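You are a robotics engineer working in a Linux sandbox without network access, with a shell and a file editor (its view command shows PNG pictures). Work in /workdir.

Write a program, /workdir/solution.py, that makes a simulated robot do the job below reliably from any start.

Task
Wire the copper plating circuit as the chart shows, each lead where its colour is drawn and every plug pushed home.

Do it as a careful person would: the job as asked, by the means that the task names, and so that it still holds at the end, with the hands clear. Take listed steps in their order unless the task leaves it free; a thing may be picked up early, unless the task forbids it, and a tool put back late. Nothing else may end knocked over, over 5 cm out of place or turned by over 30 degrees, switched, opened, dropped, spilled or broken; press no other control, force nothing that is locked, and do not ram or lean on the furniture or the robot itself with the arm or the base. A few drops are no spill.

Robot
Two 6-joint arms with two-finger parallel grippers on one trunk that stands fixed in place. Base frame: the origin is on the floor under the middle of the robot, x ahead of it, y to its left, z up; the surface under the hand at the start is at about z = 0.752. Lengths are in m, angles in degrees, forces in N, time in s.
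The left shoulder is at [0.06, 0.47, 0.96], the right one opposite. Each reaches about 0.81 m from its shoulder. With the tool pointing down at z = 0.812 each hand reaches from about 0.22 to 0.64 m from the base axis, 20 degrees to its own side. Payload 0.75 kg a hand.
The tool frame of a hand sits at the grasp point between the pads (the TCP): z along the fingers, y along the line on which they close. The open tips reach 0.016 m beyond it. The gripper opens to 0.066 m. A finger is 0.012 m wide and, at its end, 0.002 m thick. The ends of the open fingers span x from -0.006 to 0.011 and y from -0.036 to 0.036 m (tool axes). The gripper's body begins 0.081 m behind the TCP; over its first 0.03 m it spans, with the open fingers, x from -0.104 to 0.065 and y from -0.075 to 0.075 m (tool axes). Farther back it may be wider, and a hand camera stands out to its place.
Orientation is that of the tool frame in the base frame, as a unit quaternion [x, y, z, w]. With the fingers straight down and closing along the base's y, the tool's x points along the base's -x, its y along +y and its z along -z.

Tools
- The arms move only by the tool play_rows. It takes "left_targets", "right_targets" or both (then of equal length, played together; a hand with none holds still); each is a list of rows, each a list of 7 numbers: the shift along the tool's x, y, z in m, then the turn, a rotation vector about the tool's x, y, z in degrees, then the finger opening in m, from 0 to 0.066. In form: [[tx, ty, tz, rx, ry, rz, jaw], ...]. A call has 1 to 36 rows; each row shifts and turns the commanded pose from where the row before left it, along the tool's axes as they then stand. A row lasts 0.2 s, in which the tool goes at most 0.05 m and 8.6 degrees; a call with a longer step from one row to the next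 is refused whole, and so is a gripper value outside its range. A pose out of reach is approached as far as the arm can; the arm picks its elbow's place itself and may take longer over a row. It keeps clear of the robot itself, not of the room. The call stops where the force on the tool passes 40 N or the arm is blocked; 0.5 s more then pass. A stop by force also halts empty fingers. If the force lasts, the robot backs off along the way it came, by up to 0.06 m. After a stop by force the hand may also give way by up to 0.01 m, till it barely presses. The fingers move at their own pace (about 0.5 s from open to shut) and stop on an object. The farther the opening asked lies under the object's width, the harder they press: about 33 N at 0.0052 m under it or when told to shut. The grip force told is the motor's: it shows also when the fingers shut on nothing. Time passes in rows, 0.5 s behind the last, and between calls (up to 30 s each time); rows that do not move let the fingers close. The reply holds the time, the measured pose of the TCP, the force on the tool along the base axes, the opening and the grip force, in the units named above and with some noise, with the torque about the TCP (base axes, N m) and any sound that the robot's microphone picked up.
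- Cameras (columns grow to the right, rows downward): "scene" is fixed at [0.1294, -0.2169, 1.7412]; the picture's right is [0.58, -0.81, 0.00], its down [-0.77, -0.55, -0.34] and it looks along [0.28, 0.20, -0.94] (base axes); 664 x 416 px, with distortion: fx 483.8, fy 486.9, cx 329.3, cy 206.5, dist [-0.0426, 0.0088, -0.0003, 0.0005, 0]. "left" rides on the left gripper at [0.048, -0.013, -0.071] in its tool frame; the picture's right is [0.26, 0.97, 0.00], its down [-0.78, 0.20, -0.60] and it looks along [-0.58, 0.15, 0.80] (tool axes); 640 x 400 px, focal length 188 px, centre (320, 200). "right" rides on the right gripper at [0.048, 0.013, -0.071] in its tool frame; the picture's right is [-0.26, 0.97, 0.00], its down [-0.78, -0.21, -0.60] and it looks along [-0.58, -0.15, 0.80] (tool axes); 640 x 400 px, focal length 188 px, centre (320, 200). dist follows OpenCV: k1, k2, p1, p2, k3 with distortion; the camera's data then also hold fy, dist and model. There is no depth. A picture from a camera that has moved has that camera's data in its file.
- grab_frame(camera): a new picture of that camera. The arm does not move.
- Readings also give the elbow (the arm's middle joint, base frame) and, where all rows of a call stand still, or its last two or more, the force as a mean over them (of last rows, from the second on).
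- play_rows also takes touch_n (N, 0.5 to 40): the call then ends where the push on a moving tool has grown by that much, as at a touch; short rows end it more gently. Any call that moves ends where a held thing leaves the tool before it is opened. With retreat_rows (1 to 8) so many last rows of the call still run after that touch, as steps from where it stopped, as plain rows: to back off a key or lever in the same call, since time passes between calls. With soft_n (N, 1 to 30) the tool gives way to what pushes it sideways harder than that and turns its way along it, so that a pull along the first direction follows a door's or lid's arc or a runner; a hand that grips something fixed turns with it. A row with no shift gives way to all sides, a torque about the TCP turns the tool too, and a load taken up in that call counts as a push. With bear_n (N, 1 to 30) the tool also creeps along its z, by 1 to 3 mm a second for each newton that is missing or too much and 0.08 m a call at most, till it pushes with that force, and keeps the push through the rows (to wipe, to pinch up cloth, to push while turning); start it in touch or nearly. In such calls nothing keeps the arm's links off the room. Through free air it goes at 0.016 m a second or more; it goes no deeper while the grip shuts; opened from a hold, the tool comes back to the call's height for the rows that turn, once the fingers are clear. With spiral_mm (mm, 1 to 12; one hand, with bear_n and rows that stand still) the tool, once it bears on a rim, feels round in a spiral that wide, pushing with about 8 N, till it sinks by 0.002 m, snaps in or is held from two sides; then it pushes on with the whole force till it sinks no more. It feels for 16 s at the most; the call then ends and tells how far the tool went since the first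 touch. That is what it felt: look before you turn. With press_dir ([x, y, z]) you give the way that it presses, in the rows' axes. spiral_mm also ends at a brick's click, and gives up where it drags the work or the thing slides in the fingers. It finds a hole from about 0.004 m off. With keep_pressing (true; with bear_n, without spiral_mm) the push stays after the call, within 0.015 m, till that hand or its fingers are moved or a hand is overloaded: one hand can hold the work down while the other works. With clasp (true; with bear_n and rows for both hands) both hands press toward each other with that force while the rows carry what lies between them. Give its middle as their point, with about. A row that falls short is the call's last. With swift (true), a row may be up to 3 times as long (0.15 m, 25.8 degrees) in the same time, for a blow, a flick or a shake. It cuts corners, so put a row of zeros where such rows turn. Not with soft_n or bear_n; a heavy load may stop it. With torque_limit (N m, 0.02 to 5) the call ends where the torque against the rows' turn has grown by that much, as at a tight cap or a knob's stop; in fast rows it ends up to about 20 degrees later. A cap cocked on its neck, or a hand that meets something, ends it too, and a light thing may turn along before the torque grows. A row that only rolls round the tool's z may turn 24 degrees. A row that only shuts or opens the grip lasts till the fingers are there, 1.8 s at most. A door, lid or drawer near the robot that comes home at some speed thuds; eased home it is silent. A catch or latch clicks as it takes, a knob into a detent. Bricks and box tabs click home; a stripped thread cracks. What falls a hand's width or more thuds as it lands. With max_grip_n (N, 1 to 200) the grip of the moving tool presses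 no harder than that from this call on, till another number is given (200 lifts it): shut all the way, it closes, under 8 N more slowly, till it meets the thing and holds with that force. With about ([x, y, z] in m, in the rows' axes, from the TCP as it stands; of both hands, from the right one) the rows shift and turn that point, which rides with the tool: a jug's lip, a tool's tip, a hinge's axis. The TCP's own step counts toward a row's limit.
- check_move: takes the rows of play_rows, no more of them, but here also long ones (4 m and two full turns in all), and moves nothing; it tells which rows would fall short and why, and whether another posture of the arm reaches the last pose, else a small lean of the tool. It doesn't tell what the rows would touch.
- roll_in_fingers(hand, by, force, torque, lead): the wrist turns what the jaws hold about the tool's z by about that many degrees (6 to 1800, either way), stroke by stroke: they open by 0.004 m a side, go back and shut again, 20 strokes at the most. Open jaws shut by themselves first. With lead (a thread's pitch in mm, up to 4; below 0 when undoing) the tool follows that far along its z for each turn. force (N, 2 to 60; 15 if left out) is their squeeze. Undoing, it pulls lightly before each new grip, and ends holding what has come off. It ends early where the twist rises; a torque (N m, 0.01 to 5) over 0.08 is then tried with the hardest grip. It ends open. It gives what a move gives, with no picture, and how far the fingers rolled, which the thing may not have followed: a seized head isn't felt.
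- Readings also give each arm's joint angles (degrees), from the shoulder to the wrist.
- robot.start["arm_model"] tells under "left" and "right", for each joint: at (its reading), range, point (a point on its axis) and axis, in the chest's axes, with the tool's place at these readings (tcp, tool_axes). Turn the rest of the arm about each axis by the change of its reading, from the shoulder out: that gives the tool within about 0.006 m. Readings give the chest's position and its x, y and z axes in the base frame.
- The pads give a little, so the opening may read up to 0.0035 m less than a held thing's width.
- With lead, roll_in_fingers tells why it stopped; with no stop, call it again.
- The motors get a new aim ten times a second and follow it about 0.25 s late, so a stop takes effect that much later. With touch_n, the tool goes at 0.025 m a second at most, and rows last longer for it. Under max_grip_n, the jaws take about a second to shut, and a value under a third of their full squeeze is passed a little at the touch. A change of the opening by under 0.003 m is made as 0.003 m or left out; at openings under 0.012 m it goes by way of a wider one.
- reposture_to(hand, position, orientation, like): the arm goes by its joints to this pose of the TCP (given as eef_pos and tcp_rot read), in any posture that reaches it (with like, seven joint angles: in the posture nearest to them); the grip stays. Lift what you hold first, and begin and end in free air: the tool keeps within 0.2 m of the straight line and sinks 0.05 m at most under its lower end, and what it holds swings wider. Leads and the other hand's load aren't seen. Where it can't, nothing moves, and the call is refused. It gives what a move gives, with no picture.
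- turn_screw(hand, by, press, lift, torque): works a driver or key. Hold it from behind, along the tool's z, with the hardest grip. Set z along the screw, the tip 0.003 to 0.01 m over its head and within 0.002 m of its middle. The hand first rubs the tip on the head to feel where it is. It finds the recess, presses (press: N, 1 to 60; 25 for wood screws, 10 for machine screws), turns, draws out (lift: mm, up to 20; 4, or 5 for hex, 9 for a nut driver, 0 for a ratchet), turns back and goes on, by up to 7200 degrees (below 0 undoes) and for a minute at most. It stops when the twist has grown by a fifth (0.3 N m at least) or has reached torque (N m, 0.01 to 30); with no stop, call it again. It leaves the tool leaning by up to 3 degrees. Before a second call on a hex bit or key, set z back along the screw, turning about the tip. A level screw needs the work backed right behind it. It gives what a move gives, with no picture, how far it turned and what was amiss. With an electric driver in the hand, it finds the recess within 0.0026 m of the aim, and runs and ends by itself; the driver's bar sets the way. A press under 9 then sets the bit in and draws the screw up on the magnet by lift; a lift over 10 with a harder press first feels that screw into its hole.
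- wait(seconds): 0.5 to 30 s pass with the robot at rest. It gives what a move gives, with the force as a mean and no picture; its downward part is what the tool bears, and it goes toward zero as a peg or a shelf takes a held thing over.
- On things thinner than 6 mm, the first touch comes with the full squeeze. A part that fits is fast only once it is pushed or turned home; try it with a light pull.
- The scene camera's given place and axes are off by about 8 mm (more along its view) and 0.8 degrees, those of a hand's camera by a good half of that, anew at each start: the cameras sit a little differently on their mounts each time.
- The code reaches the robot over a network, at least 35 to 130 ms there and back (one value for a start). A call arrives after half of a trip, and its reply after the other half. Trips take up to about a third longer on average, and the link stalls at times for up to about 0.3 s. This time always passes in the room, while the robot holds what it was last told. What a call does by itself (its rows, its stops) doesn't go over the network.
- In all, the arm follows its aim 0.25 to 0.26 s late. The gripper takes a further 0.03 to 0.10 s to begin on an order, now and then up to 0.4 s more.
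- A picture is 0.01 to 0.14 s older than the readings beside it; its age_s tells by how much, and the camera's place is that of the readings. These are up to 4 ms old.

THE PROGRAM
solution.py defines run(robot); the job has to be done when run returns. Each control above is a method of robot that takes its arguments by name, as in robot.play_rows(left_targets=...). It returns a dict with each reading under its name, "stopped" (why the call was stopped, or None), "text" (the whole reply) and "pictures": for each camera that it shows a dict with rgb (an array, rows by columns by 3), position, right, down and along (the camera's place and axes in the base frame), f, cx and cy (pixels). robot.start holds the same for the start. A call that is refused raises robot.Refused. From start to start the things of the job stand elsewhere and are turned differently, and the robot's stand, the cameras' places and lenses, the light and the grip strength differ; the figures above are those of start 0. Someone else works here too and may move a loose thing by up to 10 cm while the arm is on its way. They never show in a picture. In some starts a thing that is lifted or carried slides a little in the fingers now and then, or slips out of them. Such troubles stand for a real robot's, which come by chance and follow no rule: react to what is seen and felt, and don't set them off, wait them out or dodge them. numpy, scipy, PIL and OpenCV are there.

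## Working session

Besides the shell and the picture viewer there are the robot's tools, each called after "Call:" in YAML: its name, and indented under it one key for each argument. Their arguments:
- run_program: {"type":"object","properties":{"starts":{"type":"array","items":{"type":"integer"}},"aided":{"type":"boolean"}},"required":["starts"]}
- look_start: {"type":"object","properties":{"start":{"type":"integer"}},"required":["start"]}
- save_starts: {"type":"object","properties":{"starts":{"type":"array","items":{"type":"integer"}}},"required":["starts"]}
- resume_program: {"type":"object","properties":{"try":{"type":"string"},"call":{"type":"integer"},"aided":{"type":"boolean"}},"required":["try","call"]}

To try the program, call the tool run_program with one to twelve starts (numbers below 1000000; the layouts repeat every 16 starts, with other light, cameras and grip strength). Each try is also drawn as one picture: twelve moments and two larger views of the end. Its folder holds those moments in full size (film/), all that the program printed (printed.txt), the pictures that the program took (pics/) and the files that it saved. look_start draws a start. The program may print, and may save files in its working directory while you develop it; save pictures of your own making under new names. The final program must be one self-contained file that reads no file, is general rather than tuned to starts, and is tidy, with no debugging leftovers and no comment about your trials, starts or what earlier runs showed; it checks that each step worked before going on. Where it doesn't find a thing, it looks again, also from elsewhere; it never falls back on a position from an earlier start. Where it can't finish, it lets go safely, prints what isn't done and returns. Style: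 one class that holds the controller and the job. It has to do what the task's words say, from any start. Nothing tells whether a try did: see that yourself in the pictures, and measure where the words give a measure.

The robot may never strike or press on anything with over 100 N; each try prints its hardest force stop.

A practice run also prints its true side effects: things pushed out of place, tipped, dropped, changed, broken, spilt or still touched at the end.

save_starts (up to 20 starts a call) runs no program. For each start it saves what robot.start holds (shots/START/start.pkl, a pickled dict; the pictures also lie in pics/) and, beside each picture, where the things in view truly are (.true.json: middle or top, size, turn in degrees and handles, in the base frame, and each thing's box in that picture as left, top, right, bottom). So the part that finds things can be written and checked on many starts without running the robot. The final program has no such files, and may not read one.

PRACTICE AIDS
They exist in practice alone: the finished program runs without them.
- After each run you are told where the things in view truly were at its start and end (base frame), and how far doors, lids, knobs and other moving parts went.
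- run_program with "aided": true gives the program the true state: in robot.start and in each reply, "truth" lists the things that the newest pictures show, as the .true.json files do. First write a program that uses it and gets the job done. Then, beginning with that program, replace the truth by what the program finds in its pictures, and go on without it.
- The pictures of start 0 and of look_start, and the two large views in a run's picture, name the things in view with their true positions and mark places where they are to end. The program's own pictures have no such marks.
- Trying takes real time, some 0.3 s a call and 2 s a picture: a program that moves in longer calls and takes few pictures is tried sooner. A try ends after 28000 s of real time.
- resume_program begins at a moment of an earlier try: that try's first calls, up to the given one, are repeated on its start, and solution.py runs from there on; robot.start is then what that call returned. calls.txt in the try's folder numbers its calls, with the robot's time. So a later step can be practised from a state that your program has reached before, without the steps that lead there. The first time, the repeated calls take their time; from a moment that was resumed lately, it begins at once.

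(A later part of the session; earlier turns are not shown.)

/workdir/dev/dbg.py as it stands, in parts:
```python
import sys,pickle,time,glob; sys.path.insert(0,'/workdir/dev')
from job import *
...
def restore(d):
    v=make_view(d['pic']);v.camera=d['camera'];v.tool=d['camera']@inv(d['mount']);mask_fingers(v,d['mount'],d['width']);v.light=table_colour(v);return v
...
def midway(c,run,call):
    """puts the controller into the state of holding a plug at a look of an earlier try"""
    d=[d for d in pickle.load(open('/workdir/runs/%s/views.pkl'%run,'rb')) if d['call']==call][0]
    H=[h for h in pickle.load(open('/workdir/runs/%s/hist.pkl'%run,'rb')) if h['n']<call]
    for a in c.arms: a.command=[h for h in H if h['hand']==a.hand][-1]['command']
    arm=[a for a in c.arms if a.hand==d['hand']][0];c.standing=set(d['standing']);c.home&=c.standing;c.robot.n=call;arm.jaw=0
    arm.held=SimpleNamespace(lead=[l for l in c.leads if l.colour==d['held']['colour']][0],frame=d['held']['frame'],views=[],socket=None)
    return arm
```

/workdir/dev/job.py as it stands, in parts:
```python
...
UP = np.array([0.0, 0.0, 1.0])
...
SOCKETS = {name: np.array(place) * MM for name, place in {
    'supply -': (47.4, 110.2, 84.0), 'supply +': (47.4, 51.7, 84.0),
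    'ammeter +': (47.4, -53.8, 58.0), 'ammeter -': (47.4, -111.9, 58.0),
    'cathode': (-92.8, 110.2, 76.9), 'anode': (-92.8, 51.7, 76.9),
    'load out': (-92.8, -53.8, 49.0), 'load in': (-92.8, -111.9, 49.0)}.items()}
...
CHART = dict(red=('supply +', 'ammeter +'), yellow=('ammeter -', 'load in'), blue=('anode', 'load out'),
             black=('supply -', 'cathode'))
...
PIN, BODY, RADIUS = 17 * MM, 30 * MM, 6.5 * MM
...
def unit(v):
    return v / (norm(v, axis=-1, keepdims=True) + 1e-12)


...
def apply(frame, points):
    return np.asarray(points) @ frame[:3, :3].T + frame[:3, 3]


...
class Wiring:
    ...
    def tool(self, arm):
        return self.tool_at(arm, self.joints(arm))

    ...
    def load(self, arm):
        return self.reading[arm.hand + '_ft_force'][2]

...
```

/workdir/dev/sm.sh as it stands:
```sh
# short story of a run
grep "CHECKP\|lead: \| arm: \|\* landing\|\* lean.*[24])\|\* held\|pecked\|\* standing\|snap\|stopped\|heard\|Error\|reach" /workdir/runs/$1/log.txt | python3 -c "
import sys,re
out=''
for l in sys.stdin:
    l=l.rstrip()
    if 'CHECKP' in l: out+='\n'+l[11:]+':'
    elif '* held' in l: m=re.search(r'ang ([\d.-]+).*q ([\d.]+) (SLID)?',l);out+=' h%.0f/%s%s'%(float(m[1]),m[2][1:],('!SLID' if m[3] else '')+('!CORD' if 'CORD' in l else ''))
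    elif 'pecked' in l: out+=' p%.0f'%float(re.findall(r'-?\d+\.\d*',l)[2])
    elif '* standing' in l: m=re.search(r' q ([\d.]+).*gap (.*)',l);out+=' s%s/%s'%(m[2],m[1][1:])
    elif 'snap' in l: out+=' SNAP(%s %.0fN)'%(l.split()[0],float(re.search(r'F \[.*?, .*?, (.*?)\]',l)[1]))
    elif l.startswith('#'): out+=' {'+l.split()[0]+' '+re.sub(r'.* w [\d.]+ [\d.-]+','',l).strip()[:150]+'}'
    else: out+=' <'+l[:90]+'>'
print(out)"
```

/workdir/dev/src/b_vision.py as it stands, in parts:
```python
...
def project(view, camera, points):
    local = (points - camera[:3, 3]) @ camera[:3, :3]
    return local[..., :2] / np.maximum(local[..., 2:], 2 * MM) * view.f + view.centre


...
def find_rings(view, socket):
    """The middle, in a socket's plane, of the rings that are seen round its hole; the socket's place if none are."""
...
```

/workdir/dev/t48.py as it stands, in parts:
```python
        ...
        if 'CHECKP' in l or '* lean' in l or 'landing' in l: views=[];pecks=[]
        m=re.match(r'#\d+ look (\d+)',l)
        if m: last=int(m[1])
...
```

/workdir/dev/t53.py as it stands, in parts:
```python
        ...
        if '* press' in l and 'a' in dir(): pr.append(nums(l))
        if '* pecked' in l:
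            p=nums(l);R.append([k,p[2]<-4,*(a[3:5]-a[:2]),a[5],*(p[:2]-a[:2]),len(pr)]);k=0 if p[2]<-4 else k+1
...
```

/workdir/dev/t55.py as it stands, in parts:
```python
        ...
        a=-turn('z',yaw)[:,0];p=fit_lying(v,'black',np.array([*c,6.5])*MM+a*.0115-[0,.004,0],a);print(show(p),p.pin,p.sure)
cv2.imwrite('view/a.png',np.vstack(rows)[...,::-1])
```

```bash
cd /workdir; for s in 169 168 170 171; do echo "== $s"; sh dev/sm.sh 033_start$s; done; cat > dev/t56.py <<'E'
import sys,re; sys.path.insert(0,'/workdir/dev')
from dbg import *
def nums(s): return np.array([float(x) for x in re.findall(r'-?\d+\.\d*',s)])
R=[];show_=len(sys.argv)>2
for run in sorted(glob.glob(sys.argv[1])):
    V=pickle.load(open(run+'/views.pkl','rb'));S=[];P=[]
    for l in open(run+'/log.txt'):
        if 'CHECKP' in l: S=[];P=[]
        m=re.match(r'#\d+ look (\d+)',l)
        if m: last=int(m[1])
        if '* sighted' in l: S.append(('True' in l,nums(l),last))
        if '* pecked' in l:
            p=nums(l);P.append(p)
            if p[2]<-4:
                d=V[last];al=unit((apply(d['model']@d['held']['frame'],[PIN,0,0])-(d['model']@d['mount'])[:3,3])*[1,1,0]);B=np.array([al,np.cross(UP,al)])
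                if show_: print(run[-3:],d['held']['colour'],[s[2] for s in S],'S',*[B@(s[1]-p) for s in S],'| P',*[B@(q-p) for q in P[:-1]])
                for s in S: R.append([s[0],list(CHART).index(d['held']['colour']),*(B@(s[1]-p))])
                S=[];P=[]
R=np.array(R);np.set_printoptions(precision=2)
for t in(0,1):
    print(t,R[R[:,0]==t,2:].mean(0),R[R[:,0]==t,2:].std(0))
    for c in range(4): m=(R[:,0]==t)&(R[:,1]==c);print('   ',list(CHART)[c],m.sum(),R[m,2:].mean(0),R[m,2:].std(0))
E
python3 dev/t56.py 'runs/033_*' 1 | cut -c1-260
```

```text
== 169

red 6: h53/.66 h54/.47 h54/.56 h54/.57 p1 h53/.54 p-5 SNAP(#40 14N) s1.0/.61
red 44: h70/.68 h52/.66 h51/.54 h50/.56 h50/.58 p0 h49/.59 p-5 SNAP(#88 12N) s1.9/.63
yellow 92: h68/.56 h54/.64 <  * landing [ -90. -220.    0.]> h55/.54 h56/.56 h55/.56 p1 h56/.56 p1 h56/.55 p-8 SNAP(#147 10N) s0.3/.64
yellow 151: h60/.57 h60/.43 h60/.47 h61/.50 p1 h62/.50 p1 h62/.51 p1 h62/.49 p1 h61/.49 p0 h59/.49 p-5 SNAP(#212 12N) s0.3/.57
blue 216: h54/.56 h55/.54 h54/.54 h54/.49 p0 h54/.44 p-5 SNAP(#253 13N) s1.1/.48
blue 257: h53/.51 h54/.49 h52/.47 h51/.47 p-0 h51/.43 p-1 h52/.42 p-6 SNAP(#297 14N) s1.5/.55
black 301: h55/.60 h56/.68 h56/.66 h54/.63 p1 h55/.57 p-4 s7.7/.87
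black 342: s5.7/.62 s8.4/.59 h53/.69 h53/.62 h53/.62 h53/.67 p-0 h52/.66 p-4 SNAP(#373 11N) s0.8/.75
black 377: h69/.42 h54/.57 h57/.67 h58/.65 h58/.64 p2 h57/.57 p1 h54/.56 p1 h55/.56 p1 h56/.56 p2 h54/.57 p1 h56/.58 p1 h57/.56 p2 h57/.58 p2 h57/.56 p1 h56/.59 p1 h57/.61 p1 h58/.60 <black lead: the pin did not find the hole>
black 495: h54/.52 h52/.63 h43/.71!SLID <black lead: the grip on the plug does not suit cathode>
black 525: h57/.64 h56/.71 h56/.65 h57/.65 p1 h57/.57 p-9 SNAP(#571 12N) s1.4/.73
== 168

red 6: h53/.65 <  * landing [-70. 240.   0.]> h55/.56 h56/.57 h57/.57 p0 h56/.55 p-4 SNAP(#59 12N) s0.6/.61
red 63: h53/.65 h52/.51 h52/.50 h55/.46 p0 h54/.50 p-5 SNAP(#99 16N) s0.6/.60
yellow 103: h54/.66 <  * landing [ -70. -250.    0.]> h53/.53 h52/.50 h52/.51 p-0 h64/.53!SLID p1 h65/.54 p1 h64/.55 p1 h64/.55 p-5 SNAP(#172 20N) s0.4/.73
yellow 176: h52/.64 h52/.36 h52/.39 h51/.41 p1 h52/.42 p-4 SNAP(#210 17N) s0.5/.54
blue 214: h53/.50 h57/.55 h59/.56 h61/.57 p-0 h60/.47 p-4 SNAP(#251 9N) s0.7/.49
blue 255: h61/.63 h63/.47!CORD h63/.48 h61/.50 p-1 h60/.43 p-5 SNAP(#290 12N) s1.1/.53
black 294: h53/.70 <  * landing [ -70. -250.    0.]> h55/.63 h56/.60 h56/.59 p1 h55/.61 p-5 s7.8/.76
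black 338: s7.2/.58 s7.9/.58 h52/.64 h52/.59 h51/.55!CORD h51/.52!CORD h51/.59 h51/.60 h51/.54!CORD h52/.56!CORD h54/.50!CORD h55/.47!CORD h52/.58 h50/.53 h48/.54!CORD p0 h51/.47!CORD p-5 SNAP(#391 15N) s0.8/.70
black 395: h78/.64 h52/.73 h52/.67 h53/.65 h53/.65 p1 h52/.65 p-5 SNAP(#442 14N) s-0.4/.67
red 451: s1.5/.54 s1.5/.58 s1.4/.59
== 170

red 6: h58/.61 <  * landing [-90. 220.   0.]> h59/.45 h59/.53 h59/.55 p1 h58/.52 p-5 s8.0/.64
red 47: s8.9/.68 s8.3/.68 h55/.47 h55/.53 h55/.52 h55/.52 p0 h55/.47 p-4 SNAP(#79 12N) s0.5/.60
red 83: h78/.70 h52/.70!SLID h53/.53 h53/.57 h53/.59 p2 h53/.48 p-4 SNAP(#130 14N) s1.5/.60
yellow 134: h54/.57 <  * landing [-100. -220.    0.]> h54/.53 h55/.50 h54/.49 p0 h53/.41 p-5 SNAP(#173 22N) s0.9/.62
yellow 177: h65/.53 h65/.34 h66/.38 h66/.47 p0 h66/.54 p-4 SNAP(#210 21N) s2.7/.56
blue 214: h56/.57 <  * landing [-70. 250.   0.]> h54/.45 h54/.46 h54/.47 p1 h54/.43 p-4 SNAP(#260 25N) s1.1/.47
blue 264: h84/.59!SLID <blue lead: the fingers did not get the plug>
blue 287: h71/.53 h49/.61!SLID h51/.58 h50/.56 h50/.55 p0 h50/.42 p-5 SNAP(#336 14N) s1.7/.54
black 340: h55/.64 h55/.68 h56/.67 h57/.65 p1 h56/.68 p1 h56/.66 p-0 h54/.68 p-0 h52/.64 p-5 SNAP(#410 15N) s-0.7/.76
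black 414: h70/.61 h52/.62 h54/.59 h54/.60 h53/.56 p-0 h54/.50 p-0 h52/.54 p-0 h52/.54 p-4 SNAP(#484 18N) s-1.3/.68
== 171

red 6: h53/.69 <  * landing [-70. 250.   0.]> h56/.59 h57/.60 h57/.61 p2 h57/.53 p-4 SNAP(#47 11N) s1.2/.63
red 51: <red lead: the fingers did not get the plug>
red 66: h53/.65 h54/.58 h54/.54 h53/.54 p0 h53/.60 p-5 SNAP(#102 13N) s0.7/.64
yellow 106: h55/.50 <  * landing [ -70. -310.    0.]> h53/.59 h53/.60 h52/.56 p1 h53/.53 p-5 SNAP(#152 15N) s0.9/.66
yellow 156: h53/.65 h55/.63 h56/.66 h56/.67 p-1 h56/.59 p-6 SNAP(#189 17N) s0.7/.63
blue 193: h54/.60 h54/.55 h54/.50 h55/.50 p0 h56/.47 p-5 s8.2/.60
blue 233: s8.8/.63 s7.7/.59 h52/.51 h53/.47 h53/.46 h57/.43 p-1 h54/.39 p-0 h54/.43 p-6 SNAP(#268 12N) s1.9/.48
blue 272: h57/.62 h60/.54 h60/.53 h60/.53 p0 h58/.44 p-4 SNAP(#310 16N) s1.0/.57
black 314: h55/.70 h56/.67 h55/.70 h55/.71 p0 h56/.67 p-5 SNAP(#357 18N) s0.5/.78
black 361: h72/.73 h53/.71 h56/.62 h57/.57 h57/.56 p0 h56/.57 p-5 SNAP(#405 16N) s-0.2/.70
168 red [9, 10] S [-0.2 -0.3] [ 0.9 -0.5] | P [-4.5 -1. ]
168 red [19, 20] S [-0.1  0.2] [1.  0.2] | P [2.7 1.5]
168 yellow [29, 30, 31, 32, 33] S [-1.4 -1.2] [-1.3 -1. ] [ 1.2 -1.7] [ 1.  -0.7] [ 0.6 -0.8] | P [ 2.5 -2. ] [-2.1 -1.5] [ 0.5 -0.9] [ 2.  -0.5]
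168 yellow [42, 43] S [-0.9 -0.1] [-0.5  0.1] | P [-4.   1.3]
168 blue [52, 53] S [-1.1  0.3] [0.5 0.2] | P [ 1.3 -3.8]
168 blue [62, 63] S [-0.6  0.2] [0.2 0.3] | P [-2.6 -3.8]
168 black [72, 73] S [0.7 0.5] [0.3 0.5] | P [0.1 3.9]
168 black [89, 90] S [-0.5 -0.2] [0.5 0. ] | P [2.  1.9]
168 black [101, 102] S [ 0.2 -0.4] [-0.  -0.4] | P [ 3.7 -2.5]
169 red [9, 10] S [-1.   0.1] [0.  0.4] | P [-0.5 -3.6]
169 red [21, 22] S [-0.  -0.1] [0.1 0.1] | P [4.6 2. ]
169 yellow [33, 34, 35] S [1.1 0. ] [1.7 0.2] [1.9 0.2] | P [ 5.4 -2. ] [1.4 0.9]
169 yellow [44, 45, 46, 47, 48, 49] S [-0.7  0.2] [-0.6 -0.7] [-0.2  0.1] [0.1 0. ] [-0.4  0.2] [ 1.2 -0.3] | P [-4. -1.] [ 0.3 -0.9] [-0.3  0.3] [-0.9 -0.3] [-1.3  0.8]
169 blue [58, 59] S [-1.3 -0.4] [0.1 0.1] | P [-4.3 -2.8]
169 blue [68, 69, 70] S [-0.7 -0.2] [ 0.3 -0.1] [ 0.7 -0.2] | P [ 0.5 -4. ] [0.2 0.8]
169 black [79, 80] S [-0.4  0.6] [-0.5  0.7] | P [-3.3 -0.4]
169 black [87, 88] S [-0.7 -0.2] [-0.2 -0.4] | P [ 2.8 -2.7]
169 black [127, 128] S [2.  0.5] [0.8 0.1] | P [ 4.7 -2.4]
170 red [9, 10] S [-0.8  0.2] [-0.4 -0.1] | P [-4.1 -0.8]
170 red [17, 18] S [-1.3 -0.3] [-0.4 -0.1] | P [ 3.7 -1.8]
170 red [29, 30] S [-1.2  0.2] [-0.4  0.2] | P [-0.7 -5. ]
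170 yellow [39, 40] S [-1.7  0. ] [-0.6  0.1] | P [ 1.4 -1.8]
170 yellow [49, 50] S [0.1 0.2] [0.5 0.2] | P [ 3.2 -2.6]
170 blue [59, 60] S [-0.9  0.1] [-0.   0.2] | P [ 4.3 -0.2]
170 blue [77, 78] S [-0.  -0.2] [ 0.5 -0.4] | P [-1.1  3.4]
170 black [87, 88, 89, 90, 91] S [-3.6  0.1] [-2.6 -0. ] [-2.5  0.3] [-0.2  0.2] [-0.6  0. ] | P [-1.8 -2.5] [-3.1  1. ] [-1.2  1.3] [-1.5 -0.2]
170 black [102, 103, 104, 105] S [-2.2  0.1] [-0.1  0.3] [0.3 0.2] [0.2 0.2] | P [-7.4  2.8] [ 0.7 -1. ] [ 1.8 -1.4]
171 red [23, 24] S [-1.   0.4] [-0.4  0.3] | P [1.7 4.3]
171 yellow [33, 34] S [-1.5  0.1] [-1.  0.] | P [-2.3 -3.1]
171 yellow [43, 44] S [-0.8  0.2] [0.3 0.1] | P [1.3 2.9]
171 blue [53, 54] S [-1.1 -0.3] [ 0.1 -0. ] | P [-2.8 -3. ]
171 blue [61, 62, 63] S [-2.4  0.1] [-0.5  0.4] [0.9 0.3] | P [-2.1 -4.1] [-0.2  0.8]
171 blue [72, 73] S [-1.6  0.1] [-0.4  0.2] | P [-3.8 -3.4]
171 black [82, 83] S [ 0.4 -0. ] [1.3 0. ] | P [3.7 1.1]
171 black [94, 95] S [-1.3  0.5] [-0.1  0.5] | P [ 0.5 -2.6]
0 [-0.76  0.02] [1.   0.32]
    red 8 [-0.7   0.04] [0.48 0.23]
    yellow 8 [-0.73 -0.07] [0.87 0.42]
    blue 9 [-1.08 -0.04] [0.64 0.23]
    black 10 [-0.55  0.14] [1.49 0.33]
1 [ 0.06 -0.  ] [0.85 0.42]
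    red 8 [0.04 0.08] [0.54 0.28]
    yellow 16 [ 0.24 -0.25] [0.94 0.55]
    blue 11 [0.21 0.07] [0.4  0.23]
    black 15 [-0.24  0.16] [1.02 0.3 ]
```

```bash
cd /workdir; awk '/CHECKPOINT black 377/,/CHECKPOINT black 495/' runs/033_start169/log.txt | grep "sighted\|pecked\|look" | awk '/look/{printf "\n%s ",$3} !/look/{printf "%s",$0}' | cut -c1-150 | tail -14; cat > dev/t57.py <<'E'
import sys; sys.path.insert(0,'/workdir/dev')
from dbg import *
ims=[]
for run,idx in eval(sys.argv[1]):
  V=pickle.load(open('runs/%s/views.pkl'%run,'rb'))
  for i in idx:
    d=V[i];v=restore(d);f=V[i+1]['held']['frame'] if V[i+1]['held'] else d['held']['frame'];tip=apply(v.tool@f,[PIN,0,0]);S=min(SOCKETS.values(),key=lambda p:norm(p-tip));p=find_rings(v,S)
    x,y=np.int32(project(v,v.camera,S));K=4
    im=cv2.resize(np.pad(d['pic']['rgb'],((40,40),(40,40),(0,0)))[y+25:y+85,x+14:x+67],None,fx=K,fy=K,interpolation=cv2.INTER_CUBIC)
    for P,col in((tip,(255,0,255)),(p,(0,255,0))): cv2.circle(im,tuple(np.int32((project(v,v.camera,P)-[x-26,y-15]+.5)*K)),1,col,-1)
    cv2.putText(im,str(i),(3,230),0,.5,(255,0,255),1);ims.append(im)
while len(ims)%6: ims.append(0*ims[0])
cv2.imwrite('view/a.png',np.vstack([np.hstack(ims[k:k+6]) for k in range(0,len(ims),6)])[...,::-1])
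E
python3 dev/t57.py "[('033_start169',[101,102,103,104,105,106,45,46,47,48,49,70]),('033_start170',[88,89,90,91,104,105]),('033_start168',[31,32,33]),('033_start171',[62,63])]"
```

```text
98 
99   * sighted False [ 0.9 -1.3  0.9]  * pecked [ 2.6 -4.8  1.6]
100   * sighted True [-0.5 -1.4  1.5]  * pecked [ 0.6 -1.4  1.2]
101   * sighted True [-0.8 -2.   1.2]  * pecked [ 0.7 -1.   1.2]
102   * sighted True [-0.6 -1.7  1.2]  * pecked [-0.7 -2.1  1.2]
103   * sighted True [-0.5 -1.4  1.2]  * pecked [ 1.5 -2.1  1.5]
104   * sighted True [-0.6 -1.8  1.4]  * pecked [ 2.6 -2.2  1. ]
105   * sighted True [-0.1 -0.8  1. ]  * pecked [ 0.8 -1.1  1.3]
106   * sighted True [-0.7 -1.6  1.4]  * pecked [-1.2 -1.2  1.5]
107   * sighted True [-0.5 -2.   1.5]  * pecked [-0.8 -1.1  1.5]
108   * sighted True [-0.3 -2.   1.4]  * pecked [ 0.4 -2.6  1.2]
109   * sighted True [-1.  -1.5  1.1]  * pecked [-0.8 -2.7  1.3]
110   * sighted True [-1.1 -2.   1.3]  * pecked [-2.9 -3.8  1.2]
111   * sighted True [-0.8 -1.9  1.2]
```

View /workdir/view/a.png

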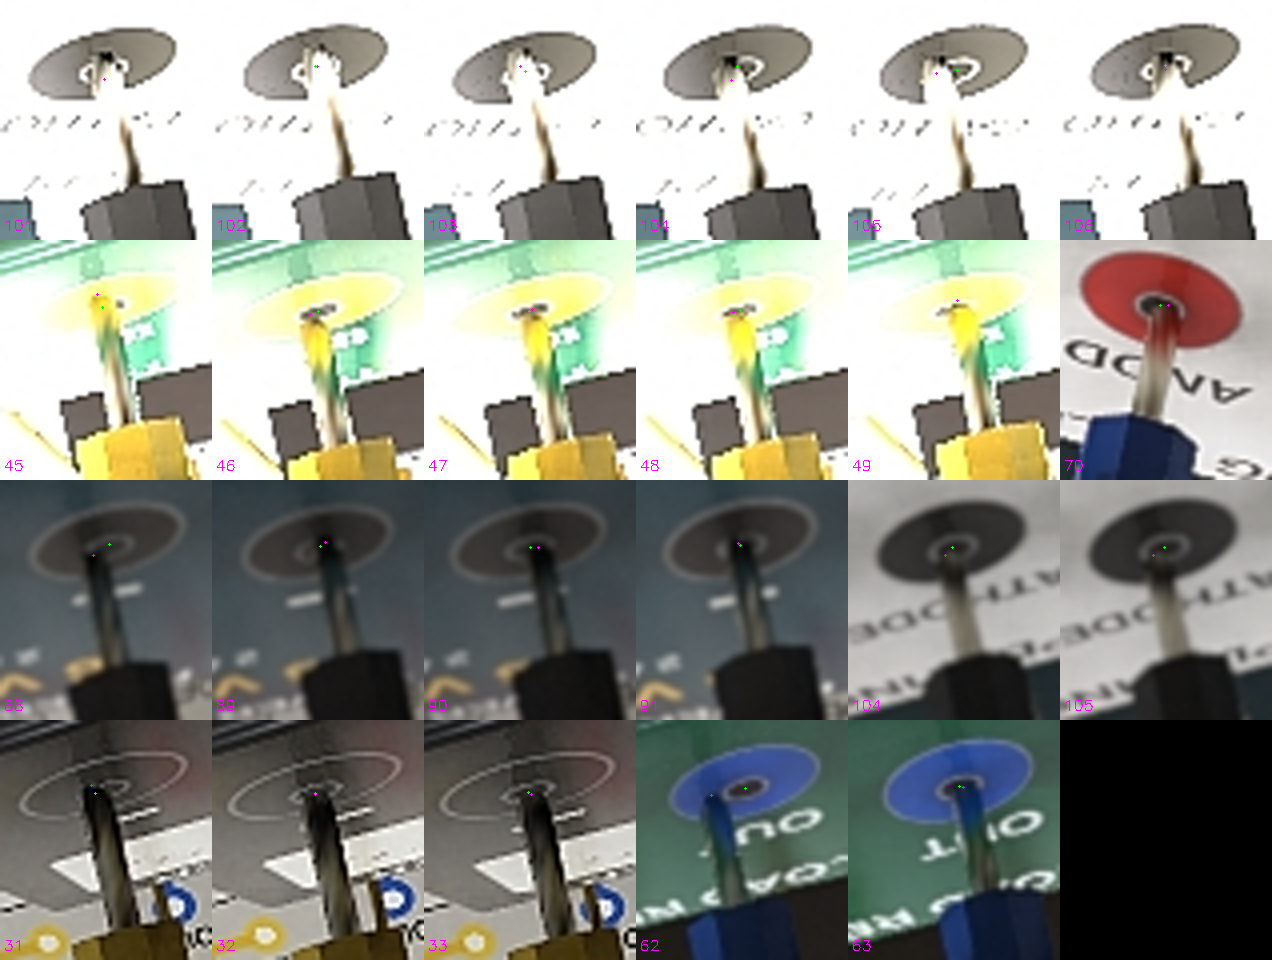

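```bash
cd /workdir; ls; ls dev dev/src; wc -l dev/src/*.py; cat dev/build.sh dev/final.sh
```

```text
dev
pics
runs
shots
solution.py
start0
view
dev:
__pycache__
ba.py
build.sh
c_old.py
c_old2.py
dbg.py
e_old.py
ed.py
ev.py
fba.py
final.py
final.sh
fing.py
head5.py
head_full.py
head_t26.py
job.py
kin.py
layouts.pkl
mont.py
mot.py
pm.py
rough.py
sm.sh
src
src_019
src_028
t1.pkl
t1.py
t10.py
t11.py
t12.py
t13.py
t14.py
t15.py
t16.py
t17.py
t18.py
t19.py
t2.pkl
t2.py
t20.py
t21.py
t22.py
t23.py
t24.py
t25.py
t26.py
t27.py
t28.py
t29.py
t3.py
t30.pkl
t30.py
t31.py
t32.py
t33.py
t34.py
t35.py
t36.py
t37.py
t38.py
t39.py
t4.py
t40.pkl
t40.py
t41.py
t42.py
t43.py
t44.py
t45.py
t46.py
t47.py
t48.pkl
t48.py
t49.py
t5.py
t50.py
t51.npy
t51.py
t52.py
t53.py
t54.py
t55.py
t56.py
t57.py
t6.py
t7.py
t8.py
t9.py
vis.py
zoom.py

dev/src:
a_geometry.py
b_vision.py
c_plugs.py
d_plan.py
e_job.py
  132 dev/src/a_geometry.py
  236 dev/src/b_vision.py
  249 dev/src/c_plugs.py
   72 dev/src/d_plan.py
  721 dev/src/e_job.py
 1410 total
cd /workdir/dev/src; cat [a-z]_*.py > ../job.py
cd /workdir/dev; sh build.sh; grep -v "^ *self\.note(" job.py > final.py; printf '\n\ndef run(robot):\n    Wiring(robot).wire()\n' >> final.py; python3 -c "import final"; awk 'length>120{print FILENAME": "FNR": "length}' final.py | wc -l
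```

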